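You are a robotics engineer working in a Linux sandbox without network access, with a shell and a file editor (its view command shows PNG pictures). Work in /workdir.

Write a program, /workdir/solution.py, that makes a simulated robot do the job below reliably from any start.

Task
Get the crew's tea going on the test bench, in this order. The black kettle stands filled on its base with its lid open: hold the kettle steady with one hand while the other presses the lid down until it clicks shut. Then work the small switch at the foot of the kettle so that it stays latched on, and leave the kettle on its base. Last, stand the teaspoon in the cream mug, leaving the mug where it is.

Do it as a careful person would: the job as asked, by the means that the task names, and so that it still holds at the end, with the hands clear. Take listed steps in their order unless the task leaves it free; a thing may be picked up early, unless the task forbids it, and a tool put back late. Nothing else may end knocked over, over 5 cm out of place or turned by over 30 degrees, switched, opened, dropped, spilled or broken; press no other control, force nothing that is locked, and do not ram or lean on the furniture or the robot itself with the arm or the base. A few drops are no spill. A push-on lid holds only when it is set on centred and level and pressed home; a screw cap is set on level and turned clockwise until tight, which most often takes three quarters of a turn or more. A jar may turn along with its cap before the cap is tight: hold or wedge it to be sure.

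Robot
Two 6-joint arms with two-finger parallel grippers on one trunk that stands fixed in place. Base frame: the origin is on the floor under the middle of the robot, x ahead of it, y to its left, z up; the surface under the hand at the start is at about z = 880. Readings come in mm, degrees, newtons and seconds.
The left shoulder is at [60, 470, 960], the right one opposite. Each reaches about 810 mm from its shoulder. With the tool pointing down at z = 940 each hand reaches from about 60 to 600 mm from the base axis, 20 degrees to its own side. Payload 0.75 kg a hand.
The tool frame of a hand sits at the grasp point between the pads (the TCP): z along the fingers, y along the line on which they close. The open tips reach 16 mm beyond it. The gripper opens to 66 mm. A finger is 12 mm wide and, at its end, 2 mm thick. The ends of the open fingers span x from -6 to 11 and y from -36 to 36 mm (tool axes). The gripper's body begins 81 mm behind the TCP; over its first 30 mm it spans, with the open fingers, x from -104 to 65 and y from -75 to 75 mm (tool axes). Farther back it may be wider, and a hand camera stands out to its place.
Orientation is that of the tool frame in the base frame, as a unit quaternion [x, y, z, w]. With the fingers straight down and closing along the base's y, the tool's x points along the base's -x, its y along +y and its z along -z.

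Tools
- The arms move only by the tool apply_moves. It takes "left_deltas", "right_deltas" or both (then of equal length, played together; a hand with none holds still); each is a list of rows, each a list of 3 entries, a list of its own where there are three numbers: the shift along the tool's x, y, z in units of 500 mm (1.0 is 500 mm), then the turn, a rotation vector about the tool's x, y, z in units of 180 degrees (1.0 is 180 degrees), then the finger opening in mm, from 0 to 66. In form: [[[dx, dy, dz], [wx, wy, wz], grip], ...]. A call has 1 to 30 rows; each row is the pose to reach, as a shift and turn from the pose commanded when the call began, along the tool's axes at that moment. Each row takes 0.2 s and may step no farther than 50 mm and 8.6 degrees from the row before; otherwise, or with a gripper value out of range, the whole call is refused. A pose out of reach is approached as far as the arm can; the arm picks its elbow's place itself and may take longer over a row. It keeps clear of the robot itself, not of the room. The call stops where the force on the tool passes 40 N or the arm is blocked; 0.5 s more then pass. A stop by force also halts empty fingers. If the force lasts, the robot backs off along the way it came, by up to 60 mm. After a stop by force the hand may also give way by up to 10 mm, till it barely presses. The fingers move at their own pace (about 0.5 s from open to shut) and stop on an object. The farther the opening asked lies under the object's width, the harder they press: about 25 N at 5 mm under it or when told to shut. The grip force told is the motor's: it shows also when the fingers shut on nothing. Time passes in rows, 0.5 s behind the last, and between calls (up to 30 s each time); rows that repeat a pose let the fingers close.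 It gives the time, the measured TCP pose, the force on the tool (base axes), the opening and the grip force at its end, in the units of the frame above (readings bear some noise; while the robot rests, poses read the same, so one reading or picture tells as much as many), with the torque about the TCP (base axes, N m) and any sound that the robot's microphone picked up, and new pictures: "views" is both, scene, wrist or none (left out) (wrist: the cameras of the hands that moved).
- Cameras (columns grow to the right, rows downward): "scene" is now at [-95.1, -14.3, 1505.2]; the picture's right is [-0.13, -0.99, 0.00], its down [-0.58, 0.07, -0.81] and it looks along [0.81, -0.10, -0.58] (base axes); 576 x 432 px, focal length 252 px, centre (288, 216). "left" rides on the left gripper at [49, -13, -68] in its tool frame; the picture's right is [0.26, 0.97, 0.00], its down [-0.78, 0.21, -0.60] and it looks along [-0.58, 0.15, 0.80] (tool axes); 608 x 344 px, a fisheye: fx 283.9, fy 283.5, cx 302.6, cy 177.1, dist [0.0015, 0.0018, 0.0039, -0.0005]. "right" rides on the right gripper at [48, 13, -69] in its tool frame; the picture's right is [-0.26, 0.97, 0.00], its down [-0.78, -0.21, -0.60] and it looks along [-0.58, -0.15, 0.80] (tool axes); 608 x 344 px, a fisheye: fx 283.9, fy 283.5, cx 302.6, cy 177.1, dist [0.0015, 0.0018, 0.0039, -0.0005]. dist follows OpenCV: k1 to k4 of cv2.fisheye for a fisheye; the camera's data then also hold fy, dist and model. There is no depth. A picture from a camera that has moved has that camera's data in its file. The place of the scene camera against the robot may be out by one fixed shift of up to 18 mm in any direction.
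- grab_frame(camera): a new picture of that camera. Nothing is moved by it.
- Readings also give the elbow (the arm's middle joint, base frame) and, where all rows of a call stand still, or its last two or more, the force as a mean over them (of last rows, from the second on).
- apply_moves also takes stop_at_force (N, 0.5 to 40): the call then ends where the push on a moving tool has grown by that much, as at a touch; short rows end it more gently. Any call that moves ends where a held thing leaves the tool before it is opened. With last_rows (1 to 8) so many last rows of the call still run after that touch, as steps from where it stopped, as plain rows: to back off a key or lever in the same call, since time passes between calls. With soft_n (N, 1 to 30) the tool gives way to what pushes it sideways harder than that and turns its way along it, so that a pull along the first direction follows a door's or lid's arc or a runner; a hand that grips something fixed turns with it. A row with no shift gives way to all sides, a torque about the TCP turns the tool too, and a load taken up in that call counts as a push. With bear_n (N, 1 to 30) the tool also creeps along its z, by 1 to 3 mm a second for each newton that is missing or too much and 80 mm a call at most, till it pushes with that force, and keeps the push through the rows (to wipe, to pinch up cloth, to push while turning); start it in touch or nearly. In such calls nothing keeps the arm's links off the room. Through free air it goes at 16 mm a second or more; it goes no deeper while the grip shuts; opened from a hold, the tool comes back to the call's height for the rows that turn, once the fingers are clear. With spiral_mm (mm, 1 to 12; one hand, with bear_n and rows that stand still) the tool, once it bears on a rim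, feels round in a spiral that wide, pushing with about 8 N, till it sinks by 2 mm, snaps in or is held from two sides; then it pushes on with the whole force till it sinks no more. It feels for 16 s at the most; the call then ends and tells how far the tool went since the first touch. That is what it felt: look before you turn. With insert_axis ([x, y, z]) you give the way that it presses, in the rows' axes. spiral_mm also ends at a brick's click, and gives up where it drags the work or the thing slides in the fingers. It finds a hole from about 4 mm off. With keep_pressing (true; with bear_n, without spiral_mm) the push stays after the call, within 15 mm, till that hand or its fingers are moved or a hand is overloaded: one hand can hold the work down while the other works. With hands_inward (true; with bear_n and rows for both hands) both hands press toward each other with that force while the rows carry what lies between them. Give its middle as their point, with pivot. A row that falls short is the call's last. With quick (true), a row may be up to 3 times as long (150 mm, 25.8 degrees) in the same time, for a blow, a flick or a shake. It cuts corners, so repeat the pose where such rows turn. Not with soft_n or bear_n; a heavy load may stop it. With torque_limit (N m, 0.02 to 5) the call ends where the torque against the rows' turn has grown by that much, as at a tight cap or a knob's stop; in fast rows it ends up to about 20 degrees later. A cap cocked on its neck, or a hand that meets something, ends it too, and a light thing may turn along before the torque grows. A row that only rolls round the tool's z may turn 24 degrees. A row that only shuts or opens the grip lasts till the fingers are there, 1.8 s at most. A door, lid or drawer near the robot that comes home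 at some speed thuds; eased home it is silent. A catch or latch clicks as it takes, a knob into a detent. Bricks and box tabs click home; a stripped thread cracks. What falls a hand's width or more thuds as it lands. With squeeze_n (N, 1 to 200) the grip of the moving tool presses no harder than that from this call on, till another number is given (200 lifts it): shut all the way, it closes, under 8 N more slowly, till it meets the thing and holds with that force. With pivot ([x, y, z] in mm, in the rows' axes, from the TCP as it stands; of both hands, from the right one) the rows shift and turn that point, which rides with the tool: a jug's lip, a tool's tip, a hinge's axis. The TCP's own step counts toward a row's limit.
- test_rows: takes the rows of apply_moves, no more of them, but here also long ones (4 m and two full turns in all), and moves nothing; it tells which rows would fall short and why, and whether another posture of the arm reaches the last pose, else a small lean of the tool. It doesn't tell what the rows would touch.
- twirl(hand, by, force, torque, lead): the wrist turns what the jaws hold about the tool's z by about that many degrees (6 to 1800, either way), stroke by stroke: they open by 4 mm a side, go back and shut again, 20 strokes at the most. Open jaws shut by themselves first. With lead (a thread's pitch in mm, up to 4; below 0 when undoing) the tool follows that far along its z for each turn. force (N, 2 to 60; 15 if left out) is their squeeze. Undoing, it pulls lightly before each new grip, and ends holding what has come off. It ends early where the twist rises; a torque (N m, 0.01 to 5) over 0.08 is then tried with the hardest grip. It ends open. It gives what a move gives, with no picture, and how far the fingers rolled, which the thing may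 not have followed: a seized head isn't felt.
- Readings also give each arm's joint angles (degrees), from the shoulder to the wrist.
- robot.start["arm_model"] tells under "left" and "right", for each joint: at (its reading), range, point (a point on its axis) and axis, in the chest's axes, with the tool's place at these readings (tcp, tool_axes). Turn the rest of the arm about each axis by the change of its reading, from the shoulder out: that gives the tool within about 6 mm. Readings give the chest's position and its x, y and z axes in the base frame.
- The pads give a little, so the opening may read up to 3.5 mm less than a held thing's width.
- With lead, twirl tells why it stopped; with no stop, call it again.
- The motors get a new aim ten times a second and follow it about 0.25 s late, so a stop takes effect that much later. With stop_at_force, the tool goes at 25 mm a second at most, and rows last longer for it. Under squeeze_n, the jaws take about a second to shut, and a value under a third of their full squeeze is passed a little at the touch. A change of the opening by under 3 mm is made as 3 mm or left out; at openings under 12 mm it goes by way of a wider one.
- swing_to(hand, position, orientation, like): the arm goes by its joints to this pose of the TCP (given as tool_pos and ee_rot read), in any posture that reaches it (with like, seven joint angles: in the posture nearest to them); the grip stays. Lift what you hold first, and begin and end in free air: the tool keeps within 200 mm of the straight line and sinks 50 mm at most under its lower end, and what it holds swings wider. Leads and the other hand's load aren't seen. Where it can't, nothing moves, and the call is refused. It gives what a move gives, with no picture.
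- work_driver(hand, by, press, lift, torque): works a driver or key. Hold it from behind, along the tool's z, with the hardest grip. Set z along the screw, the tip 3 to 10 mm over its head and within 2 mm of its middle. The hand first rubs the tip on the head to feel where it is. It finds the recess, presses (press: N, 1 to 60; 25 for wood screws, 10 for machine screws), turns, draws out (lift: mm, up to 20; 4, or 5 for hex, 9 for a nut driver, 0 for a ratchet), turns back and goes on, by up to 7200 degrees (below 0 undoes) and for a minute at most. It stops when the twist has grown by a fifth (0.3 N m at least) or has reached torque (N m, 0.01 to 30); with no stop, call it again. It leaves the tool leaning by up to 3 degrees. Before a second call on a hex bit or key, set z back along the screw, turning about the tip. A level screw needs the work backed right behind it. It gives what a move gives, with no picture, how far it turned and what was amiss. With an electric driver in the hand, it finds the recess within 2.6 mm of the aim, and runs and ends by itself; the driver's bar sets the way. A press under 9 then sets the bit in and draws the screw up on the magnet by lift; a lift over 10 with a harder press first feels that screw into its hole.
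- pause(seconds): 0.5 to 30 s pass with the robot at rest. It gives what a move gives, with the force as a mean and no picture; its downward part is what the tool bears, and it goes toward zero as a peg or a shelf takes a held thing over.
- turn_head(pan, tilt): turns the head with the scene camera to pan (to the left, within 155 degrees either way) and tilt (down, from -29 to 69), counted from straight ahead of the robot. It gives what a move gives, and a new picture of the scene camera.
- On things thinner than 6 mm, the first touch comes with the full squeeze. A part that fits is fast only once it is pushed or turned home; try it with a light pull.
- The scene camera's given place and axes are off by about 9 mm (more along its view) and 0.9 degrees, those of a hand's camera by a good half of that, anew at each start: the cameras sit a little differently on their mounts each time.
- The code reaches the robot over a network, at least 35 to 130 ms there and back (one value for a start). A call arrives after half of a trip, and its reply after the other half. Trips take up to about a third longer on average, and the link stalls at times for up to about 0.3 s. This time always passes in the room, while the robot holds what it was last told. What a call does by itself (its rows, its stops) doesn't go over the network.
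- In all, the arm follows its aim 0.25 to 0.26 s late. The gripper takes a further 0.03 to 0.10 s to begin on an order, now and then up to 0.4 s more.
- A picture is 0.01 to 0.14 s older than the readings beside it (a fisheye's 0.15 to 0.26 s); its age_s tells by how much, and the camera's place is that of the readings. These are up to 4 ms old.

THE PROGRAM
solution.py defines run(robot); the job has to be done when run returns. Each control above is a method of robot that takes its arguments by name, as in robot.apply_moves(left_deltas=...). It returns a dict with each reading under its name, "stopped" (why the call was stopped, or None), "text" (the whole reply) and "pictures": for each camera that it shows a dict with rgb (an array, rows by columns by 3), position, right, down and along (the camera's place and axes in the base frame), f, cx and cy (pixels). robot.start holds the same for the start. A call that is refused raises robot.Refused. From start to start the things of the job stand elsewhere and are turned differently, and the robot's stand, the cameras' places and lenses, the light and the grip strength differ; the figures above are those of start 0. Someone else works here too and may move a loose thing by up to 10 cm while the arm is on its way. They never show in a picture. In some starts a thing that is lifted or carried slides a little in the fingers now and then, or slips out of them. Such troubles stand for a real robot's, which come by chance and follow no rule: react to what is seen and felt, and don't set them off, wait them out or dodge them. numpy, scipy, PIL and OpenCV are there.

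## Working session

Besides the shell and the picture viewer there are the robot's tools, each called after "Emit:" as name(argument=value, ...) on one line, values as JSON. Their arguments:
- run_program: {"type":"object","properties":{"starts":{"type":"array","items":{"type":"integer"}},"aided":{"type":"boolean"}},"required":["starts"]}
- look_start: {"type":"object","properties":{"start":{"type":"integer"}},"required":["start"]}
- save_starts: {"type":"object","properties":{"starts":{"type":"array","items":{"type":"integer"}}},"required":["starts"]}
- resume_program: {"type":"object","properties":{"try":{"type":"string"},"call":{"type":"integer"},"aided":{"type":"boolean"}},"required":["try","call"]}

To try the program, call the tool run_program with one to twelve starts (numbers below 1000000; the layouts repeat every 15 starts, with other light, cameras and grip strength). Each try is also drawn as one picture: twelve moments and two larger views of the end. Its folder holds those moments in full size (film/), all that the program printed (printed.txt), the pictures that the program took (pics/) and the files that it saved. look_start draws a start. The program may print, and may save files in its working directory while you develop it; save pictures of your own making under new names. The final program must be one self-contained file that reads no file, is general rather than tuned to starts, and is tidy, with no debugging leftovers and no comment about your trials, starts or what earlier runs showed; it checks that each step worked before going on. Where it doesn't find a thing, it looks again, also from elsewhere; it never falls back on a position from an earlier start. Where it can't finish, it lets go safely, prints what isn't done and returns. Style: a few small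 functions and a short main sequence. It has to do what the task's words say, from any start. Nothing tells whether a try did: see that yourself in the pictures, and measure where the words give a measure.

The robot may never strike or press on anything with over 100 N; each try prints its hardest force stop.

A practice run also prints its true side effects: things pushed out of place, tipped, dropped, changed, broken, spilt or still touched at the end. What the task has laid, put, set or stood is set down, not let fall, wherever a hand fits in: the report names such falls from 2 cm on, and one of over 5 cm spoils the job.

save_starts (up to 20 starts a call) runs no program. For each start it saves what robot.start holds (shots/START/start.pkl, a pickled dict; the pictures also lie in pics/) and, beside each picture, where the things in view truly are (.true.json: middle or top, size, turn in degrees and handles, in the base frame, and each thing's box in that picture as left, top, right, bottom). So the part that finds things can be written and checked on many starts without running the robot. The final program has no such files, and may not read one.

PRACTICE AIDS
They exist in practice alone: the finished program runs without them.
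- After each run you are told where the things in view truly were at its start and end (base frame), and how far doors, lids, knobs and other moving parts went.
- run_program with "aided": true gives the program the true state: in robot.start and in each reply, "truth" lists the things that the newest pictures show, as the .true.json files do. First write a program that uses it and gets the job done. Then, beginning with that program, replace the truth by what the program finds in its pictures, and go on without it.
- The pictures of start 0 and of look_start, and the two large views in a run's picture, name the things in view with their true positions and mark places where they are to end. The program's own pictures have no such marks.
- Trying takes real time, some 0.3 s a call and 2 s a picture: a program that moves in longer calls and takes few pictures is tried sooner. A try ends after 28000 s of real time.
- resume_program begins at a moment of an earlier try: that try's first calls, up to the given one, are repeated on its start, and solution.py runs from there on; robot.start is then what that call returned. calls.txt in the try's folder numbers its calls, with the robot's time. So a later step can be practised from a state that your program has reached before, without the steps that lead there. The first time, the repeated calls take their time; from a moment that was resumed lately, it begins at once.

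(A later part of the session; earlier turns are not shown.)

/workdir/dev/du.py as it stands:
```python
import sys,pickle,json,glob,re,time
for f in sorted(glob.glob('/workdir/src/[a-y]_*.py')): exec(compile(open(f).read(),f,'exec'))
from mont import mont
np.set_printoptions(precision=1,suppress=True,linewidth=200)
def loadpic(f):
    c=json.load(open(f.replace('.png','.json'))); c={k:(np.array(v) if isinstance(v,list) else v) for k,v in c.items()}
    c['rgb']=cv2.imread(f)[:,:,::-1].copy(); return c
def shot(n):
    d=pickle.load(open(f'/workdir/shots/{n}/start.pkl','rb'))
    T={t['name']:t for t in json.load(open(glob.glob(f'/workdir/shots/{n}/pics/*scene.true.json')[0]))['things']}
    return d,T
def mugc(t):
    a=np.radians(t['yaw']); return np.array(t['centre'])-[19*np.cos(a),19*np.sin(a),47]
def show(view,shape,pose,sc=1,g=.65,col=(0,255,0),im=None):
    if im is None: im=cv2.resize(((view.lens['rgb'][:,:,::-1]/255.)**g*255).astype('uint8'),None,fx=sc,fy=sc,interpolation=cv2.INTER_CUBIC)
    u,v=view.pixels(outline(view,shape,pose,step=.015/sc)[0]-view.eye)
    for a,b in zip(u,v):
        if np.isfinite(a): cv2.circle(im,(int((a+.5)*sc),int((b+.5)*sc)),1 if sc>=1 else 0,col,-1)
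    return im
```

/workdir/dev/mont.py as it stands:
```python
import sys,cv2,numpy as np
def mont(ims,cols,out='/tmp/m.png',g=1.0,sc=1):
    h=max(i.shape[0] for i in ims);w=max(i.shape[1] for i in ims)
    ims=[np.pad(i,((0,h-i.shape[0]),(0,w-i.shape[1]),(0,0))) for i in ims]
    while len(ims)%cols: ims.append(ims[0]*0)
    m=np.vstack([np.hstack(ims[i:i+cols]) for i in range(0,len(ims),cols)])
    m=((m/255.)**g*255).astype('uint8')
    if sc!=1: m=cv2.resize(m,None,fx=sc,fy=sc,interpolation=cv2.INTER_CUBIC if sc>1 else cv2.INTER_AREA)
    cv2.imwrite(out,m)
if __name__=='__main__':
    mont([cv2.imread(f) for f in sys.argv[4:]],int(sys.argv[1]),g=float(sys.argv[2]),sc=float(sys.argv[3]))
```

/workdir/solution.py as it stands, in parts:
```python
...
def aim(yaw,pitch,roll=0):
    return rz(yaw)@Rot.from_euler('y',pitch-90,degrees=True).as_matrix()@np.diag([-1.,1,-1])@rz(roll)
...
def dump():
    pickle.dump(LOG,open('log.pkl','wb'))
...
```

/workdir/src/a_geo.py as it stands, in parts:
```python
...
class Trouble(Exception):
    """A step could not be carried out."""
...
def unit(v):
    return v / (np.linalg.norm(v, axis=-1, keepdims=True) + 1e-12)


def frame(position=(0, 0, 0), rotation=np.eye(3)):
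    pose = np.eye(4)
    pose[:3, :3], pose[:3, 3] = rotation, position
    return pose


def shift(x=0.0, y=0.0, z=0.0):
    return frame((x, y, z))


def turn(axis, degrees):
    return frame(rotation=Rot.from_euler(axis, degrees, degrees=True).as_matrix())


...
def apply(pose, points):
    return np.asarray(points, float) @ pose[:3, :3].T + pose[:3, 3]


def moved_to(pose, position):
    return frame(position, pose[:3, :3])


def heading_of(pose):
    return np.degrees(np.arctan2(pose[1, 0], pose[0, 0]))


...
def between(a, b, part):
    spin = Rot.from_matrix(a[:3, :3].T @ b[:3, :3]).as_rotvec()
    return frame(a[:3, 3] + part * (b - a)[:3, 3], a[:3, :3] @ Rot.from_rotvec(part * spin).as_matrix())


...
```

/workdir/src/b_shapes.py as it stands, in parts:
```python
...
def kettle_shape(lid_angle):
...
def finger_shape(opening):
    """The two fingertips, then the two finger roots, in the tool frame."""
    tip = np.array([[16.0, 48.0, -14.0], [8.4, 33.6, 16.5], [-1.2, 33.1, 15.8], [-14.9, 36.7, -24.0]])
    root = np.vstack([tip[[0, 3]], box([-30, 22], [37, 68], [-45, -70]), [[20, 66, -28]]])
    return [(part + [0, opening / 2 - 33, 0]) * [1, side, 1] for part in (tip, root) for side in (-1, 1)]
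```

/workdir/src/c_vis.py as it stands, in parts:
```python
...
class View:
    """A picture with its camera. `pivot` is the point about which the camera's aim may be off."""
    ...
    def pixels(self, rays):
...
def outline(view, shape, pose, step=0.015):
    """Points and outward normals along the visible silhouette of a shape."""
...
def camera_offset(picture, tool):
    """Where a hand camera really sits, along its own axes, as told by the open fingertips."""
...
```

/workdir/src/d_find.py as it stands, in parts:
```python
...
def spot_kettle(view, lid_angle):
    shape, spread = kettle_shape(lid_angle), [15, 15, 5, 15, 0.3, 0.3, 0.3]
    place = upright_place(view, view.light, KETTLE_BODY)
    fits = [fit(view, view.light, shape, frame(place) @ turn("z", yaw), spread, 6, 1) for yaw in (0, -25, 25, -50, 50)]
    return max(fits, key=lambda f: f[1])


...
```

```bash
cd /workdir/src; sed -i '/global DBG/d' d_find.py; cat > e_arm.py <<'E'
# ---------------------------------------------------------------- the arms

JOINTS = [0, 1, 3, 4, 5, 6]
FRICTION = np.array([0.15, 1.0, 0.55, 0.35, 0.25, 0.25])  # degrees by which each joint trails its command
SAG = np.array([0.0, -0.9, -0.15, 0.0, 0.0, 0.0])


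class Arm:
    """One arm with its gripper and camera."""

    def __init__(self, robot, side):
        self.robot, self.side = robot, side
        model = robot.start["arm_model"][side]
        chest = frame(robot.start["chest position"], np.transpose(robot.start["chest axes"]))
        self.zero, self.limits = (np.array(model[key])[JOINTS] for key in ("at", "range"))
        self.points = apply(chest, model["point"])[JOINTS]
        self.axes = unit(np.array(model["axis"]) @ chest[:3, :3].T)[JOINTS]
        self.tool = chest @ frame(model["tcp"], Rot.from_matrix(np.transpose(model["tool_axes"])).as_matrix())
        self.way, self.opening, self.clicks = np.zeros(6), 66.0, 0
        self.read(robot.start)
        self.home = self.joints
        self.camera, share = camera_offset(robot.start["pictures"][side], self.pose)
        note(side, "camera", self.camera, share)  #dbg

    def read(self, reply):
        side = self.side
        self.pose = frame(reply[side + "_tool_pos"], Rot.from_quat(reply[side + "_ee_rot"]).as_matrix())
        self.joints = self.nearest(self.pose, np.array(reply[side + "_joint angles"])[JOINTS], 0)[0]
        self.width, self.stopped = reply[side + "_grip_width"], reply.get("stopped")
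        self.clicks += "click" in str(reply.get("heard"))
        logreply(self, reply)  #dbg

    def chain(self, joints):
        """Tool pose, and a point and an axis for each joint."""
        spins = Rot.from_rotvec(self.axes * np.radians(joints - self.zero)[:, None]).as_matrix()
        link, points, axes = frame(), [], []
        for point, axis, spin in zip(self.points, self.axes, spins):
            points.append(apply(link, point))
            axes.append(link[:3, :3] @ axis)
            link = link @ frame(point - spin @ point, spin)
        return link @ self.tool, np.array(points), np.array(axes)

    def nearest(self, pose, joints, margin):
        """Joint angles near the given ones that come closest to a pose, and what they miss it by."""
        for _ in range(40):
            now, points, axes = self.chain(joints)
            miss = np.r_[(pose - now)[:3, 3], 200 * Rot.from_matrix(pose[:3, :3] @ now[:3, :3].T).as_rotvec()]
            if np.linalg.norm(miss) < 0.1:
                break
            rates = np.c_[np.cross(axes, now[:3, 3] - points), 200 * axes]
            step = np.degrees(np.linalg.solve(rates @ rates.T + 100 * np.eye(6), rates @ miss))
            joints = np.clip(joints + step / max(1, abs(step).max() / 25), *(self.limits + [margin, -margin]).T)
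        return joints, np.linalg.norm(miss)

    def solve(self, poses, joints, margin=2.5):
        """Joint angles for one pose after the other, or None if one is out of reach."""
        path = []
        for pose in poses:
            joints, miss = self.nearest(pose, joints, margin)
            if miss > 1.5:
                return None
            path.append(joints)
        return path

    def follow(self, path, pace=35.0, **options):
        """Run through joint positions at `pace` mm a row, leading each joint by its friction."""
        aims = [self.joints + SAG + FRICTION * self.way]
        for last, joints in zip([self.joints, *path], path):
            self.way = np.clip(self.way + (joints - last) / 0.1, -1, 1)
            begin, end = aims[-1], joints + SAG + FRICTION * self.way
            distance, angle = gap(self.chain(begin)[0], self.chain(end)[0])
            count = int(max(distance / pace, angle / 6, abs(end - begin).max() / 9)) + 1
            aims += list(np.linspace(begin, end, count + 1)[1:])
        poses = [self.chain(joints)[0] for joints in aims + aims[-1:]]
        for i in range(0, len(poses) - 1, 30):
            steps = [np.linalg.inv(poses[i]) @ pose for pose in poses[i + 1:i + 31]]
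            self.send(steps, **options)
            if self.stopped:
                self.way = np.zeros(6)
                return False
        return True

    def send(self, steps, **options):
        rows = [[(step[:3, 3] / 500).round(6).tolist(),
                 (Rot.from_matrix(step[:3, :3]).as_rotvec() / np.pi).round(6).tolist(), self.opening] for step in steps]
        self.read(self.robot.apply_moves(**{self.side + "_deltas": rows}, **options))

    def move(self, *poses, pace=35.0, **options):
        """Move in straight lines. Tells whether the move ran to its end."""
        line = []
        for begin, end in zip([self.pose, *poses], poses):
            distance, angle = gap(begin, end)
            count = int(max(distance / (0.7 * pace), angle / 4)) + 1
            line += [between(begin, end, (i + 1) / count) for i in range(count)]
        path = self.solve(line, self.joints, margin=1)
        if path is None:
            raise Trouble(f"the {self.side} hand cannot reach a pose it needs")
        done = self.follow(path, pace, **options)
        notemove(self, poses[-1])  #dbg
        return done

    def reach(self, pose, pace=35.0, within=2.0):
        """Move to a pose through free air, and correct what the soft joints leave over."""
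        for _ in range(4):
            if not self.move(pose, pace=pace):
                raise Trouble(f"the {self.side} hand was stopped: {self.stopped}")
            if gap(self.pose, pose)[0] < within:
                break

    def swing(self, joints):
        pose = self.chain(joints)[0]
        self.way = np.sign(joints - self.joints)
        self.read(self.robot.swing_to(hand=self.side, position=pose[:3, 3].tolist(), like=np.insert(joints, 2, 0).tolist(),
                                      orientation=Rot.from_matrix(pose[:3, :3]).as_quat().tolist()))
        notemove(self, pose)  #dbg

    def grip(self, opening, squeeze=200):
        self.opening = opening
        self.send([frame()], squeeze_n=squeeze)
        return self.width

    def look(self):
        picture = self.robot.grab_frame(camera=self.side)["pictures"][self.side]
        return View(picture, self.camera, self.pose[:3, 3], [apply(self.pose, part) for part in finger_shape(self.width)])


E
cat > f_kettle.py <<'E'
# ---------------------------------------------------------------- the kettle

FIRST_LOOK = [20, 20, 15, 3, 3, 3, 3]  # how far off a guess may be: shift, heading, tilt of the hand
NEXT_LOOK = [6, 6, 6, 1.5, 1.5, 1.5, 1.5]
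PADS = shift(-3.5, 0, -6)  # the tool, seen from the middle of its pads
ROLLED_OVER = np.array([85.0, 0.0, 90.0, 115.0, -70.0, 30.0])  # posture in which the left wrist can roll with the lid


def survey(robot, name, spot, enough):
    """Find a thing with the head camera, turning the head until it shows."""
    for pan, tilt in ((-8, 46), (-30, 52), (20, 52), (-8, 64), (-45, 40), (40, 40)):
        view = View(robot.turn_head(pan=pan, tilt=tilt)["pictures"]["scene"])
        pose, match = spot(view)
        note("survey", name, pose[:3, 3], round(heading_of(pose)), round(match, 2))  #dbg
        if match >= enough:
            return frame([*pose[:2, 3], BENCH]) @ turn("z", heading_of(pose))
    raise Trouble(f"the {name} was not found")


def measure_kettle(arm, guess, lid_angle, spread):
    view = arm.look()
    kettle, match = fit(view, view.light, kettle_shape(lid_angle), guess, spread, search=3 * spread[0])
    notefit(arm, view, kettle_shape(lid_angle), guess, kettle, match)  #dbg
    if match < 0.5:
        raise Trouble(f"the {arm.side} hand's camera does not show the kettle where it should be")
    return kettle


def close_in(arm, kettle, lid_angle, goal, stations):
    """Near a pose given in the kettle's frame by way of offsets from it, measuring the kettle at each."""
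    attitude = kettle @ goal
    for i, offset in enumerate(stations):
        arm.reach(moved_to(attitude, apply(kettle, goal[:3, 3] + offset)), within=8)
        kettle = measure_kettle(arm, kettle, lid_angle, NEXT_LOOK if i else FIRST_LOOK)
    return kettle, moved_to(attitude, apply(kettle, goal[:3, 3]))


def hold_kettle(right, kettle):
    goal = frame(HANDLE_GRIP) @ aim(90, 40, 180)
    right.move(frame([330, -350, 1200]) @ aim(40, 60, 100))
    kettle, grip = close_in(right, kettle, LID_OPEN, goal, [-150 * goal[:3, 2], -55 * goal[:3, 2]])
    right.reach(grip, pace=12)
    if not 15 < right.grip(0) < 32:
        raise Trouble("the kettle's handle is not between the fingers")


def on_knob(lid_angle, slant):
    """The tool's pose on the lid's knob, in the kettle's frame; `slant` is its angle to the open lid."""
    dip = np.interp(lid_angle, [0, LID_OPEN], [30, slant])
    return HINGE @ turn("x", lid_angle) @ frame(KNOB) @ aim(0, dip, 180) @ PADS


def shut_lid(left, kettle):
    slant = 15
    goal = on_knob(LID_OPEN, slant)
    stations = [np.array([-130, 10, 0]), np.array([-45, 0, 0])]
    left.swing(left.solve([kettle @ frame([-190, 80, 40]) @ goal], ROLLED_OVER)[0])
    left.grip(50)
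    kettle, grip = close_in(left, kettle, LID_OPEN, goal, stations)
    left.reach(grip, pace=10, within=1.2)
    peek(left, "at knob")  #dbg
    left.grip(0, squeeze=6)
    peek(left, "gripped")  #dbg
    for angles in ((74, 66, 58), (50, 42, 34), (26, 18, 10), (5, 0)):
        left.move(*(kettle @ on_knob(angle, slant) for angle in angles), pace=12)
        peek(left, f"arc {angles[-1]}")  #dbg
    for depth in (5, 10):
        left.move(shift(z=-depth) @ kettle @ on_knob(0, slant), pace=5)
        peek(left, f"press {depth}")  #dbg
    left.grip(50)
    left.move(shift(z=50) @ left.pose, shift(-110, 80, 90) @ left.pose)
    peek(left, "off")  #dbg
    left.grip(66)
    left.swing(left.home)


def let_go(arm, back=110):
    arm.grip(66)
    arm.move(arm.pose @ shift(z=-back), pace=20)


def switch_on(right, kettle):
    goal = SWITCH @ frame(SWITCH_TOP) @ aim(180, 55, 165) @ shift(-3.5, 0, -16)
    right.move(kettle @ shift(-120, -190, 260) @ aim(60, 45, 175))
    kettle, touch = close_in(right, kettle, 0, goal, [-130 * goal[:3, 2], -45 * goal[:3, 2]])
    right.grip(0)
    right.reach(shift(z=12) @ touch, pace=12)
    peek(right, "above switch")  #dbg
    for depth in (0, 5, 10, 15, 20, 25):
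        right.move(shift(z=-depth) @ touch, pace=5)
        peek(right, f"switch {depth}")  #dbg
        if right.clicks:
            break
    right.move(shift(z=20) @ touch, shift(z=20) @ touch @ shift(z=-60))
    right.grip(66)
    peek(right, "after switch")  #dbg


E
cat > z_main.py <<'E'
def run(robot):
    left, right = Arm(robot, "left"), Arm(robot, "right")
    kettle = survey(robot, "kettle", lambda view: spot_kettle(view, LID_OPEN), 0.7)
    hold_kettle(right, kettle)
    shut_lid(left, kettle)
    let_go(right)
    switch_on(right, kettle)
E
cat > ../dev/hooks.py <<'E'


import pickle, traceback
np.set_printoptions(precision=1, suppress=True, linewidth=200)
LOG, NOTES, FITS = [], [], [0]
VERBOSE = False
def note(*a, loud=True):
    s = " ".join(f"{x:.2f}" if isinstance(x, float) else str(x) for x in a)
    NOTES.append(s)
    if loud and VERBOSE: print(s)
def logreply(arm, r):
    LOG.append({k: v for k, v in r.items() if k not in ("pictures", "text", "arm_model")})
    arm.last = r
    if r.get("heard") or r.get("stopped"): note("  !!", arm.side, r.get("clock"), r.get("heard"), r.get("stopped"))
def notemove(arm, pose):
    note("   mv", arm.side[0], "t", arm.last.get("clock"), arm.pose[:3, 3], "err", (arm.pose - pose)[:3, 3], round(gap(arm.pose, pose)[1], 1), "f", np.array(arm.last[arm.side + "_contact_force"]), "w", arm.width, "q", arm.joints.round(0), loud=False)
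def draw(view, shape, pose, im=None, col=(0, 255, 0)):
    if im is None: im = ((view.lens["rgb"][:, :, ::-1] / 255.) ** .65 * 255).astype("uint8")
    u, v = view.pixels(outline(view, shape, pose)[0] - view.eye)
    for a, b in zip(u, v):
        if np.isfinite(a): cv2.circle(im, (int(a + .5), int(b + .5)), 1, col, -1)
    return im
def notefit(arm, view, shape, guess, pose, match):
    FITS[0] += 1
    tilt = np.degrees(Rot.from_matrix(pose[:3, :3]).as_rotvec())
    note("fit", FITS[0], arm.side[0], pose[:3, 3], tilt, "moved at tcp", apply(pose @ np.linalg.inv(guess), view.pivot) - view.pivot, round(match, 2))
    cv2.imwrite(f"fit{FITS[0]:02d}.jpg", draw(view, shape, pose))
    LOG.append(dict(fit=FITS[0], lens=view.lens, camera=arm.camera, tool=arm.pose, width=arm.width, guess=guess, pose=pose))
def peek(arm, tag, cams=None):
    if not PEEK: return
    for cam in cams or [arm.side]:
        r = arm.robot.grab_frame(camera=cam)
        cv2.imwrite(f"peek{len(NOTES):03d}_{cam}.jpg", ((r["pictures"][cam]["rgb"][:, :, ::-1] / 255.) ** .65 * 255).astype("uint8"))
    note("peek", len(NOTES), tag, "w", arm.width, [(t["name"][-6:], t.get("now"), t["centre"], t.get("yaw"), t.get("tilt")) for t in r.get("truth", []) if t["name"][:3] in ("ket", "tea", "mug")])
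PEEK = False
_run = run
def run(robot):
    try: _run(robot)
    except Exception: note(traceback.format_exc()); print(traceback.format_exc()[-600:])
    open("notes.txt", "w").write("\n".join(NOTES) + "\n"); pickle.dump(LOG, open("log.pkl", "wb"))
E
cat > ../dev/build.sh <<'E'
#!/bin/bash
# build.sh [final|peek|...]
cd /workdir
if [ "$1" = final ]; then cat src/*.py | grep -v '#dbg' > solution.py
else cat src/*.py dev/hooks.py > solution.py; [ "$1" = peek ] && echo "PEEK = True" >> solution.py; fi
python3 -m py_compile solution.py && wc -l solution.py
E
chmod +x ../dev/build.sh; cd ../dev; cat >> du.py <<'E'
def note(*a,**k): pass
logreply=notemove=notefit=peek=note
class Fake:
    def __init__(s,n): s.start=shot(n)[0]
E
cat > t10.py <<'E'
from du import *
rb=Fake(0); L,R=Arm(rb,'left'),Arm(rb,'right'); print(L.limits.T,L.joints,R.joints, L.points)
for k in [(420,100),(470,100),(520,50),(370,100),(420,150),(370,150),(420,50),(370,50)]:
    K=shift(*k,880)
    for slant in(15,10,5,0):
        g=on_knob(82,slant)
        P=[K@frame(o)@g for o in([-190,80,40],[-130,10,0],[-45,0,0])]+[K@on_knob(a,slant) for a in(82,60,40,20,0)]
        p=L.solve(P,ROLLED_OVER)
        if p is not None: print(k,slant,[p[i].round() for i in(0,1,3,-1)],max(np.linalg.norm(apply(x,[0,0,-200])-[60,470,960]) for x in P).round());break
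    goal = SWITCH @ frame(SWITCH_TOP) @ aim(180, 55, 165) @ shift(-3.5, 0, -16)
    g=frame(HANDLE_GRIP) @ aim(90, 40, 180)
    p=R.solve([frame([330, -350, 1200]) @ aim(40, 60, 100),K@g@shift(z=-150),K@g,K@ shift(-120, -190, 260) @ aim(60, 45, 175),K@goal@shift(z=-130),K@goal],R.joints)
    print('    R',p and [x.round() for x in p[1:]])
E
python3 t10.py
```

```text
[[-175. -104.    2. -175. -105. -175.]
 [ 175.   70.  178.  175.  126.  175.]] [  0.1 -19.4  90.9  -0.1 108.9   0.1] [  0.1 -19.3  90.8   0.1 108.8   0.2] [[  60.   469.9  912.1]
 [  60.   469.9  960.2]
 [  16.8  470.  1263. ]
 [ 206.5  469.7 1326.4]
 [ 301.4  469.5 1358.1]
 [ 300.6  469.6 1253.3]]
(420, 100) 5 [array([  95.,    4.,   93.,   92., -100.,   16.]), array([ 87.,  19.,  81.,  91., -92.,  18.]), array([ 71.,  26.,  70.,  89., -76.,  14.]), array([ 63.,   8.,  88., 120., -64.,  81.])] 529.0
    R None
(470, 100) 15 [array([  87.,   11.,   84.,   93., -102.,   13.]), array([ 81.,  27.,  67.,  92., -95.,  12.]), array([ 67.,  40.,  45.,  93., -82.,   2.]), array([ 57.,  13.,  81., 122., -60.,  76.])] 579.0
    R None
(520, 50) 0 [array([ 81.,  11.,  85.,  89., -81.,  14.]), array([ 75.,  29.,  65.,  89., -75.,  12.]), array([ 63.,  45.,  36.,  94., -63.,  -1.]), array([ 55.,  28.,  58., 127., -63.,  67.])] 593.0
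    R None
    R None
(420, 150) 5 [array([  96.,   -5.,  104.,   93., -101.,   18.]), array([ 86.,   9.,  95.,  91., -91.,  22.]), array([ 69.,  16.,  85.,  88., -74.,  19.]), array([ 60.,  -0.,  99., 120., -60.,  82.])] 486.0
    R None
    R None
(420, 50) 5 [array([  95.,   14.,   80.,   91., -100.,   12.]), array([ 87.,  29.,  64.,  91., -92.,  11.]), array([ 73.,  38.,  49.,  91., -78.,   5.]), array([ 66.,  17.,  75., 121., -68.,  80.])] 573.0
    R None
(370, 50) 0 [array([ 102.,   12.,   84.,   91., -102.,   14.]), array([ 93.,  25.,  71.,  90., -93.,  14.]), array([ 78.,  30.,  63.,  89., -78.,  11.]), array([ 72.,  13.,  81., 120., -73.,  85.])] 545.0
    R None
```

```bash
cd /workdir/dev; cat > t10.py <<'E'
from du import *
rb=Fake(0); L,R=Arm(rb,'left'),Arm(rb,'right')
def sols(A,p):
    out=[]
    for s in ([-30,0,90,0,90,0],[-30,0,90,-60,60,-120],[-30,0,90,60,60,120],[-30,0,90,-60,60,150],[-30,0,90,60,60,-150],[-30,0,90,120,-60,0],[-30,0,90,-120,-60,0]):
        q,m=A.nearest(p,np.array(s,float),0)
        if m<1 and not any(abs(q-o).max()<5 for o in out): out.append(q.round())
    return out
for k in [(420,100),(520,50),(370,150),(370,50)]:
    K=shift(*k,880); print(k)
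    goal = SWITCH @ frame(SWITCH_TOP) @ aim(180, 55, 165) @ shift(-3.5, 0, -16)
    g=frame(HANDLE_GRIP) @ aim(90, 40, 180)
    for nm,p in dict(via=frame([330, -350, 1200]) @ aim(40, 60, 100),pre=K@g@shift(z=-150),grip=K@g,via2=K@ shift(-120, -190, 260) @ aim(60, 45, 175),pre2=K@goal@shift(z=-130),sw=K@goal).items():
        print('   ',nm,sols(R,p))
E
python3 t10.py
```

```text
(420, 100)
    via [array([ 16., -25.,  93.,  12.,  85.,  78.]), array([  16.,  -25.,   93., -168.,  -85., -102.])]
    pre [array([ 26.,   8.,  79.,  46.,  72., 110.]), array([  26.,    8.,   79., -134.,  -72.,  -70.])]
    grip [array([ 39.,  22.,  77.,  47.,  55., 110.]), array([  39.,   22.,   77., -133.,  -55.,  -70.])]
    via2 [array([ 57., -10.,  97.,   3.,  48., 171.])]
    pre2 [array([  78.,   12.,   85.,  -29.,   61., -137.]), array([ 78.,  12.,  85., 151., -61.,  43.])]
    sw [array([  71.,   27.,   83.,  -31.,   47., -136.]), array([ 71.,  27.,  83., 148., -47.,  44.])]
(520, 50)
    via [array([ 16., -25.,  93.,  12.,  85.,  78.]), array([  16.,  -25.,   93., -168.,  -85., -102.])]
    pre [array([ 16.,  26.,  53.,  48.,  86., 109.]), array([  16.,   26.,   53., -132.,  -86.,  -71.])]
    grip [array([ 28.,  35.,  56.,  47.,  68., 108.]), array([  28.,   35.,   56., -133.,  -68.,  -72.])]
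    via2 [array([ 38.,  -4.,  90.,  20.,  52., 146.]), array([  38.,   -4.,   90., -160.,  -52.,  -34.])]
    pre2 [array([  63.,   10.,   89.,  -23.,   53., -153.]), array([ 63.,  10.,  89., 157., -53.,  27.])]
    sw [array([  58.,   27.,   83.,  -24.,   40., -153.]), array([ 58.,  27.,  84., 156., -40.,  27.])]
(370, 150)
    via [array([ 16., -25.,  93.,  12.,  85.,  78.]), array([  16.,  -25.,   93., -168.,  -85., -102.])]
    pre [array([ 36.,   5.,  83.,  43.,  64., 117.]), array([  36.,    5.,   83., -137.,  -64.,  -63.])]
    grip [array([ 48.,  22.,  78.,  43.,  48., 118.]), array([  48.,   22.,   78., -137.,  -48.,  -62.])]
    via2 [array([  69.,   -5.,   92.,   -8.,   49., -173.]), array([ 69.,  -5.,  92., 172., -49.,   7.])]
    pre2 [array([  86.,   21.,   72.,  -31.,   68., -133.]), array([ 86.,  21.,  72., 149., -68.,  47.])]
    sw [array([  79.,   34.,   71.,  -32.,   55., -132.]), array([ 79.,  34.,  71., 148., -54.,  48.])]
(370, 50)
    via [array([ 16., -25.,  93.,  12.,  85.,  78.]), array([  16.,  -25.,   93., -168.,  -85., -102.])]
    pre [array([ 22.,  -5.,  94.,  48.,  73., 105.]), array([  22.,   -5.,   94., -132.,  -73.,  -75.])]
    grip [array([ 38.,   9.,  97.,  51.,  51., 103.]), array([  38.,    9.,   97., -129.,  -51.,  -77.])]
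    via2 [array([ 60., -22., 108.,  -0.,  49., 175.])]
    pre2 [array([  84.,    2.,   99.,  -32.,   61., -129.]), array([ 84.,   2.,  99., 148., -61.,  51.])]
    sw [array([  76.,   17.,  100.,  -37.,   43., -126.]), array([ 76.,  17., 100., 143., -43.,  54.])]
```

```bash
cd /workdir/src; python3 - <<'E'
s=open('f_kettle.py').read()
a=s.index('def measure_kettle'); b=s.index('def on_knob')
s=s[:a]+'''def measure_kettle(arm, guess, station, lid_angle, spread):
    """Go to a station given in the kettle's frame, and measure the kettle from there."""
    arm.reach(guess @ station, within=8)
    view = arm.look()
    kettle, match = fit(view, view.light, kettle_shape(lid_angle), guess, spread, search=3 * spread[0])
    notefit(arm, view, kettle_shape(lid_angle), guess, kettle, match)  #dbg
    if match < 0.5:
        raise Trouble(f"the {arm.side} hand's camera does not show the kettle where it should be")
    return kettle


def hold_kettle(right, kettle):
    grip = frame(HANDLE_GRIP) @ aim(90, 40, 180)
    right.move(frame([330, -350, 1200]) @ aim(40, 60, 100))
    kettle = measure_kettle(right, kettle, grip @ shift(z=-150), LID_OPEN, FIRST_LOOK)
    kettle = measure_kettle(right, kettle, grip @ shift(z=-55), LID_OPEN, NEXT_LOOK)
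    right.reach(kettle @ grip, pace=12)
    if not 15 < right.grip(0) < 32:
        raise Trouble("the kettle's handle is not between the fingers")
    peek(right, "held")  #dbg


'''+s[b:]
s=s.replace('''    slant = 15
    goal = on_knob(LID_OPEN, slant)
    stations = [np.array([-130, 10, 0]), np.array([-45, 0, 0])]
    left.swing(left.solve([kettle @ frame([-190, 80, 40]) @ goal], ROLLED_OVER)[0])
    left.grip(50)
    kettle, grip = close_in(left, kettle, LID_OPEN, goal, stations)
    left.reach(grip, pace=10, within=1.2)
''','''    left.swing(left.solve([kettle @ shift(-160, 70, 40) @ on_knob(LID_OPEN, 0)], ROLLED_OVER)[0])
    kettle = measure_kettle(left, kettle, shift(-130, 0, 0) @ on_knob(LID_OPEN, 0), LID_OPEN, FIRST_LOOK)
    slant = next((slant for slant in (15, 12, 9, 6, 3) if left.solve(
        [kettle @ shift(x) @ on_knob(LID_OPEN, slant) for x in (-50, 8)], left.joints, margin=4)), 0)
    note("slant", slant)  #dbg
    kettle = measure_kettle(left, kettle, shift(-45) @ on_knob(LID_OPEN, slant), LID_OPEN, NEXT_LOOK)
    left.reach(kettle @ on_knob(LID_OPEN, slant), pace=10, within=1.2)
''')
s=s.replace('''    goal = SWITCH @ frame(SWITCH_TOP) @ aim(180, 55, 165) @ shift(-3.5, 0, -16)
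    right.move(kettle @ shift(-120, -190, 260) @ aim(60, 45, 175))
    kettle, touch = close_in(right, kettle, 0, goal, [-130 * goal[:3, 2], -45 * goal[:3, 2]])
''','''    goal = SWITCH @ frame(SWITCH_TOP) @ aim(180, 55, 90) @ shift(-3.5, 0, -16)
    right.move(kettle @ shift(-130, -200, 240) @ aim(60, 50, 130))
    kettle = measure_kettle(right, kettle, goal @ shift(z=-130), 0, FIRST_LOOK)
    kettle = measure_kettle(right, kettle, goal @ shift(z=-45), 0, NEXT_LOOK)
    touch = kettle @ goal
''')
open('f_kettle.py','w').write(s)
E
../dev/build.sh peek
```

```text
590 solution.py
```

Emit:
run_program(starts=[0], aided=true)

```text
start 0: the program ran to its end; ended at 82 s after 60 calls; force stops 1, the hardest at 40 N; side effects: none; picture: runs/009_start0/film.png
truly, at the start (base frame, mm): kettle middle [420.0, 69.0, 994.0], turned -90.0 degrees; kettle lid middle [421.0, 47.0, 1152.0], turned to 81.7 degrees (shut 0.0, open 82.0); kettle switch middle [323.0, 45.0, 918.0], turned to 0.0 degrees (shut 0.0, open 14.0); teaspoon middle [413.0, -152.0, 887.0], turned -23.0 degrees; mug middle [367.0, -311.0, 927.0], turned -53.0 degrees; heat gun middle [599.0, 414.0, 908.0], turned -90.0 degrees; lid middle [660.0, -630.0, 1023.0], turned -90.0 degrees; chain link middle [614.0, -431.0, 890.0], turned to 0.0 degrees (shut -50.0, open 50.0); chain link middle [617.0, -415.0, 890.0], turned to -0.0 degrees (shut -50.0, open 50.0); chain offcut middle [622.0, -392.0, 890.0], turned -101.0 degrees; piston middle [560.0, 700.0, 902.0], turned -90.0 degrees; chain link middle [626.0, -369.0, 890.0], turned to -0.0 degrees (shut -50.0, open 50.0); brake fluid bottle middle [660.0, -630.0, 954.0], turned -90.0 degrees
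truly, at the end (base frame, mm): kettle middle [420.0, 68.0, 994.0], turned -93.0 degrees; kettle lid middle [422.0, 96.0, 1095.0], turned to -0.0 degrees (shut 0.0, open 82.0); kettle switch middle [324.0, 48.0, 909.0], turned to 14.0 degrees (shut 0.0, open 14.0); teaspoon middle [413.0, -152.0, 887.0], turned -23.0 degrees; mug middle [367.0, -311.0, 927.0], turned -53.0 degrees; kettle base middle [420.0, 100.0, 891.0], turned -90.0 degrees; ride height shim middle [545.0, -40.0, 883.0], turned -90.0 degrees; data logger middle [610.0, 70.0, 919.0], turned -82.0 degrees; heat gun trigger middle [578.0, 444.0, 907.0], slid to -0.0 (shut 0.0, open 4.0); used brake pad middle [621.0, -80.0, 883.0], turned -102.0 degrees; heat gun middle [599.0, 414.0, 908.0], turned -90.0 degrees; tool battery pack middle [630.0, 190.0, 911.0], turned -95.0 degrees; piston middle [560.0, 700.0, 902.0], turned -90.0 degrees; data logger middle [700.0, 70.0, 919.0], turned -90.0 degrees; fairing fastener middle [590.0, -264.0, 886.0], turned -62.0 degrees; brake pad middle [701.0, -70.0, 884.0], turned -85.0 degrees
truly, parts that move: kettle lid turns from 0 (shut) to 82 (open) degrees: 81.7 at the start, -0 to 81.8 on the way, -0 at the end; kettle switch turns from 0 (shut) to 14 (open) degrees: 0 at the start, 0 to 14 on the way, 14 at the end; chain link turns from -50 (shut) to 50 (open) degrees: 0 at the start, 0 to 0 on the way, 0 at the end; chain link turns from -50 (shut) to 50 (open) degrees: -0 at the start, -0 to -0 on the way, -0 at the end; chain link turns from -50 (shut) to 50 (open) degrees: -0 at the start, -0 to -0 on the way, -0 at the end; chain link turns from -50 (shut) to 50 (open) degrees: -0 at the start, -0 to -0 on the way, -0 at the end; heat gun trigger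 slides from 0 (shut) to 4 (open) mm: -0 at the start, -0 to -0 on the way, -0 at the end
```

```bash
cd /workdir/runs/009_start0; ls | tr '\n' ' '; cut -c1-235 notes.txt
```

```text
calls.txt film film.png fit01.jpg fit02.jpg fit03.jpg fit04.jpg fit05.jpg fit06.jpg log.pkl notes.txt peek011_right.jpg peek022_left.jpg peek023_left.jpg peek025_left.jpg peek027_left.jpg peek030_left.jpg peek032_left.jpg peek034_left.jpg peek037_left.jpg peek039_left.jpg peek051_right.jpg peek053_right.jpg peek056_right.jpg peek058_right.jpg pics printed.txt solution.py left camera [3.  4.5 1.5] 0.80
right camera [-0.8  0.4  3.6] 1.00
survey kettle [432.4  99.3 881.3] 0 0.97
   mv r t 6.50 [ 328.8 -352.1 1199.1] err [-1.2 -2.1 -0.9] 0.20 f [8.5 0.5 8.1] w 66.00 q [ 16. -26.  93.  12.  85.  78.]
   mv r t 10.10 [ 435.4 -139.4 1131.4] err [ 2.9  0.2 -5. ] 0.60 f [-13.2  -6.6  -5.9] w 66.00 q [ 25.  11.  75.  46.  74. 110.]
fit 1 r [415.6 106.7 886.8] [ 1.6  1.5 -0.3] moved at tcp [-11.7   0.4  -0.1] 1.00
   mv r t 11.90 [ 419.2  -65.2 1075.9] err [-0.5 -0.3 -1.5] 0.30 f [ 0.5 -2.   5. ] w 66.00 q [ 34.  16.  80.  49.  61. 109.]
fit 2 r [418.6 102.  884.2] [ 1.1  1.7 -0.6] moved at tcp [ 2.9 -3.1 -1.2] 0.97
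   mv r t 14.20 [ 422.7  -22.8 1043.7] err [0.6 2.3 2. ] 0.40 f [-12.3 -11.2  -1.9] w 66.00 q [ 39.  22.  76.  49.  55. 111.]
   mv r t 15.20 [ 421.5  -25.6 1038.8] err [-0.6 -0.5 -2.9] 0.50 f [7.6 6.5 1.7] w 66.00 q [ 38.  23.  77.  49.  55. 110.]
   mv r t 16.30 [ 422.5  -25.3 1040.1] err [ 0.4 -0.2 -1.6] 0.10 f [ 4.7  2.8 -4.9] w 66.00 q [ 38.  22.  77.  49.  55. 110.]
peek 11 held w 21.80 [('kettle', None, [420.0, 68.0, 994.0], -90.0, 0), ('le lid', 81.8, [420.0, 47.0, 1152.0], None, None), ('switch', 0.0, [323.0, 45.0, 918.0], None, None), ('aspoon', None, [413.0, -152.0, 887.0], -23.0, 0), ('mug',
   mv l t 22.00 [ 267.2   98.4 1211.8] err [ 0.8 -0.5 -0.6] 0.40 f [ 2.  -2.8  5.9] w 66.00 q [ 89.   3.  96.  90. -89.  16.]
   mv l t 23.60 [ 297.9   29.1 1173.9] err [1.5 0.2 1.5] 0.40 f [-3.6 18.6 -4.6] w 66.00 q [ 85.  18.  83.  89. -85.  19.]
fit 3 l [427.8  94.4 860.9] [-0.6  3.2 -1.7] moved at tcp [ 10.1   2.2 -11.3] 0.88
slant 15
   mv l t 25.50 [ 389.    26.2 1156.3] err [-1.5 -0.7 -0.5] 0.50 f [-7.4 25.4 -6.4] w 66.00 q [ 75.  32.  60.  95. -88.   9.]
fit 4 l [430.7  94.8 863.5] [-1.2  2.7 -1.5] moved at tcp [0.8 3.3 2.9] 0.83
   mv l t 27.90 [ 436.7   27.8 1157.6] err [ 0.5 -1.3  0. ] 0.30 f [-10.5  24.4  -6.7] w 66.00 q [ 69.  35.  55.  95. -83.   7.]
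   mv l t 28.80 [ 437.    28.3 1155.6] err [ 0.8 -0.8 -2. ] 0.50 f [ 3.6 -8.9  1.8] w 66.00 q [ 69.  35.  55.  95. -83.   7.]
   mv l t 30.00 [ 436.6   30.8 1157.3] err [ 0.4  1.7 -0.3] 0.70 f [  7.3 -15.9  -0.1] w 66.00 q [ 69.  35.  55.  95. -83.   8.]
   mv l t 31.00 [ 435.1   28.3 1156.3] err [-1.1 -0.8 -1.3] 0.40 f [ 2.3 -6.4 -2.7] w 66.00 q [ 70.  35.  55.  95. -83.   7.]
peek 22 at knob w 66.00 [('kettle', None, [419.0, 68.0, 994.0], -90.0, 0), ('le lid', 81.8, [420.0, 46.0, 1152.0], None, None), ('switch', 0.0, [323.0, 45.0, 918.0], None, None), ('aspoon', None, [413.0, -152.0, 887.0], -23.0, 0), ('mu
peek 23 gripped w 20.00 [('kettle', None, [419.0, 68.0, 994.0], -91.0, 0), ('le lid', 81.1, [420.0, 47.0, 1152.0], None, None), ('switch', 0.0, [323.0, 45.0, 918.0], None, None), ('aspoon', None, [413.0, -152.0, 887.0], -23.0, 0), ('mu
   mv l t 37.80 [ 434.8   63.  1160. ] err [-2.   2.   5.5] 1.00 f [  5.8 -21.2  10.9] w 20.00 q [ 68.  28.  60. 103. -83.  29.]
peek 25 arc 58 w 20.00 [('kettle', None, [420.0, 68.0, 994.0], -91.0, 0), ('le lid', 55.4, [420.0, 71.0, 1142.0], None, None), ('switch', 0.0, [323.0, 45.0, 918.0], None, None), ('aspoon', None, [413.0, -152.0, 887.0], -23.0, 0), ('mug
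   mv l t 40.20 [ 436.5   89.9 1141.2] err [-0.2  0.8  2.3] 1.00 f [  3.5 -16.6  10.5] w 20.00 q [ 65.  21.  70. 113. -78.  51.]
peek 27 arc 34 w 20.00 [('kettle', None, [422.0, 66.0, 994.0], -91.0, 0), ('le lid', 29.2, [423.0, 87.0, 1123.0], None, None), ('switch', 0.0, [325.0, 43.0, 918.0], None, None), ('aspoon', None, [413.0, -152.0, 887.0], -23.0, 0), ('mug
  !! left 42.70 click None
   mv l t 42.70 [ 437.9  108.2 1110.2] err [ 1.9 -0.4 -3.1] 1.10 f [ 10.2 -18.4   8.8] w 19.00 q [ 61.  13.  82. 121. -66.  70.]
peek 30 arc 10 w 19.00 [('kettle', None, [423.0, 66.0, 994.0], -91.0, 0), ('le lid', -0.0, [423.0, 94.0, 1095.0], None, None), ('switch', 0.0, [326.0, 43.0, 918.0], None, None), ('aspoon', None, [413.0, -152.0, 887.0], -23.0, 0), ('mug
   mv l t 44.30 [ 436.   111.6 1109.3] err [ 0.5 -1.7  8.7] 1.30 f [  9.2 -18.1  10. ] w 19.00 q [ 59.   9.  87. 124. -58.  78.]
peek 32 arc 0 w 19.00 [('kettle', None, [420.0, 69.0, 995.0], -92.0, 0), ('le lid', -0.0, [422.0, 97.0, 1095.0], None, None), ('switch', 0.0, [322.0, 48.0, 919.0], None, None), ('aspoon', None, [413.0, -152.0, 887.0], -23.0, 0), ('mug'
   mv l t 46.50 [ 435.6  111.7 1109.1] err [ 0.1 -1.6 13.5] 2.20 f [ 0.7 -4.5 21.2] w 18.70 q [ 60.   9.  88. 123. -58.  81.]
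peek 34 press 5 w 18.70 [('kettle', None, [419.0, 69.0, 994.0], -92.0, 0), ('le lid', -0.0, [421.0, 98.0, 1095.0], None, None), ('switch', 0.0, [322.0, 48.0, 919.0], None, None), ('aspoon', None, [413.0, -152.0, 887.0], -23.0, 0), ('mu
  !! left 48.00 None stopped in row 5 (left hand): the force on the tool passed its limit at 40 N (the readings are from after the stop); the commanded pose is now the measured one
   mv l t 48.00 [ 435.3  110.8 1108.7] err [-0.2 -2.5 18.1] 2.50 f [-1.6  4.5 -3.6] w 18.70 q [ 60.   9.  88. 122. -58.  81.]
peek 37 press 10 w 18.70 [('kettle', None, [419.0, 69.0, 994.0], -92.0, 0), ('le lid', -0.0, [421.0, 97.0, 1095.0], None, None), ('switch', 0.0, [322.0, 49.0, 918.0], None, None), ('aspoon', None, [413.0, -152.0, 887.0], -23.0, 0), ('m
   mv l t 51.60 [ 325.2  191.8 1200. ] err [-1.6 -1.1  0.5] 0.10 f [  7.3 -14.6   7.1] w 49.90 q [ 71. -14.  97. 124. -75.  76.]
peek 39 off w 49.90 [('kettle', None, [420.0, 68.0, 994.0], -93.0, 0), ('le lid', -0.0, [422.0, 95.0, 1095.0], None, None), ('switch', 0.0, [323.0, 48.0, 918.0], None, None), ('aspoon', None, [413.0, -152.0, 887.0], -23.0, 0), ('mug', 
   mv l t 56.90 [ 304.1  468.7 1148. ] err [  4.2  -1.1 -10.2] 2.00 f [ 1.1 -1.2 -9.3] w 65.80 q [  0. -18.  92.   0. 109.   0.]
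   mv r t 60.30 [ 422.4 -107.6 1096.3] err [  1.2   1.6 -14.4] 1.90 f [ 5.4  5.  -4.5] w 66.00 q [ 30.  13.  80.  47.  68. 110.]
   mv r t 63.00 [ 302.  -100.5 1122.8] err [-0.5  0.3  2.8] 0.60 f [10.  12.6  6.1] w 66.00 q [ 56.  -9.  97.   3.  51. 125.]
   mv r t 65.20 [ 261.2   -2.8 1041.6] err [-0.   0.9  1. ] 0.40 f [ -2.9 -16.   -5.6] w 66.00 q [ 76.  13.  84. -29.  60. 145.]
fit 5 r [423.4  85.9 862.9] [-0.1  2.4 -3.9] moved at tcp [-8.8 -1.2 -9.9] 0.98
   mv r t 67.10 [293.2  16.5 960.6] err [0.1 0.  1.3] 0.20 f [ -4.7 -14.4  -0.7] w 66.00 q [ 73.  23.  84. -29.  53. 150.]
fit 6 r [427.   85.1 865.4] [-0.6  2.5 -4.6] moved at tcp [3.  1.6 3.4] 1.00
   mv r t 70.20 [315.9  28.  933.7] err [-2.  -0.8 -3.1] 0.70 f [ -6.5 -15.4   0.3] w 0.00 q [ 70.  28.  80. -28.  51. 149.]
   mv r t 71.20 [319.8  27.8 936.7] err [ 1.9 -1.  -0.1] 0.70 f [ -6.7 -17.3  -1.1] w 0.00 q [ 70.  28.  79. -29.  52. 149.]
   mv r t 72.40 [316.2  27.2 930.9] err [-1.7 -1.6 -5.9] 0.80 f [ 6.4 20.3 -2.1] w 0.00 q [ 70.  28.  80. -28.  51. 149.]
   mv r t 73.60 [319.3  30.4 940.3] err [1.4 1.6 3.5] 0.60 f [ 2.5  7.2 -5.6] w 0.00 q [ 70.  28.  79. -29.  51. 149.]
peek 51 above switch w 0.00 [('kettle', None, [420.0, 68.0, 994.0], -92.0, 0), ('le lid', -0.0, [422.0, 96.0, 1095.0], None, None), ('switch', 0.0, [323.0, 48.0, 918.0], None, None), ('aspoon', None, [413.0, -152.0, 887.0], -23.0, 0), 
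   mv r t 76.40 [316.8  27.5 926.7] err [-1.1 -1.3  1.9] 0.20 f [-2.  -4.3  3.8] w 0.00 q [ 70.  28.  81. -29.  49. 150.]
peek 53 switch 0 w 0.00 [('kettle', None, [420.0, 68.0, 994.0], -92.0, 0), ('le lid', -0.0, [422.0, 96.0, 1095.0], None, None), ('switch', 3.1, [323.0, 48.0, 916.0], None, None), ('aspoon', None, [413.0, -152.0, 887.0], -23.0, 0), ('mu
  !! right 77.80 click None
   mv r t 77.80 [317.3  27.7 918. ] err [-0.6 -1.1 -1.8] 0.60 f [ -5.4 -14.3   1.8] w 0.00 q [ 70.  29.  81. -30.  49. 151.]
peek 56 switch 5 w 0.00 [('kettle', None, [420.0, 68.0, 994.0], -93.0, 0), ('le lid', -0.0, [422.0, 96.0, 1095.0], None, None), ('switch', 14.0, [324.0, 48.0, 909.0], None, None), ('aspoon', None, [413.0, -152.0, 887.0], -23.0, 0), ('m
   mv r t 79.90 [288.2  15.8 992.2] err [-0.8  1.3 -3.2] 0.30 f [ 6.3 17.3 -0.8] w 0.00 q [ 73.  21.  80. -27.  58. 148.]
peek 58 after switch w 65.80 [('kettle', None, [420.0, 68.0, 994.0], -93.0, 0), ('le lid', -0.0, [422.0, 96.0, 1095.0], None, None), ('switch', 14.0, [324.0, 48.0, 909.0], None, None), ('aspoon', None, [413.0, -152.0, 887.0], -23.0, 0)
```

```bash
cd /workdir/runs/009_start0; python3 ../../dev/mont.py 3 1 0.8 fit01.jpg fit02.jpg peek011_right.jpg fit03.jpg fit04.jpg peek022_left.jpg peek023_left.jpg peek027_left.jpg peek032_left.jpg fit05.jpg fit06.jpg peek058_right.jpg
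```

```text
(no output)
```

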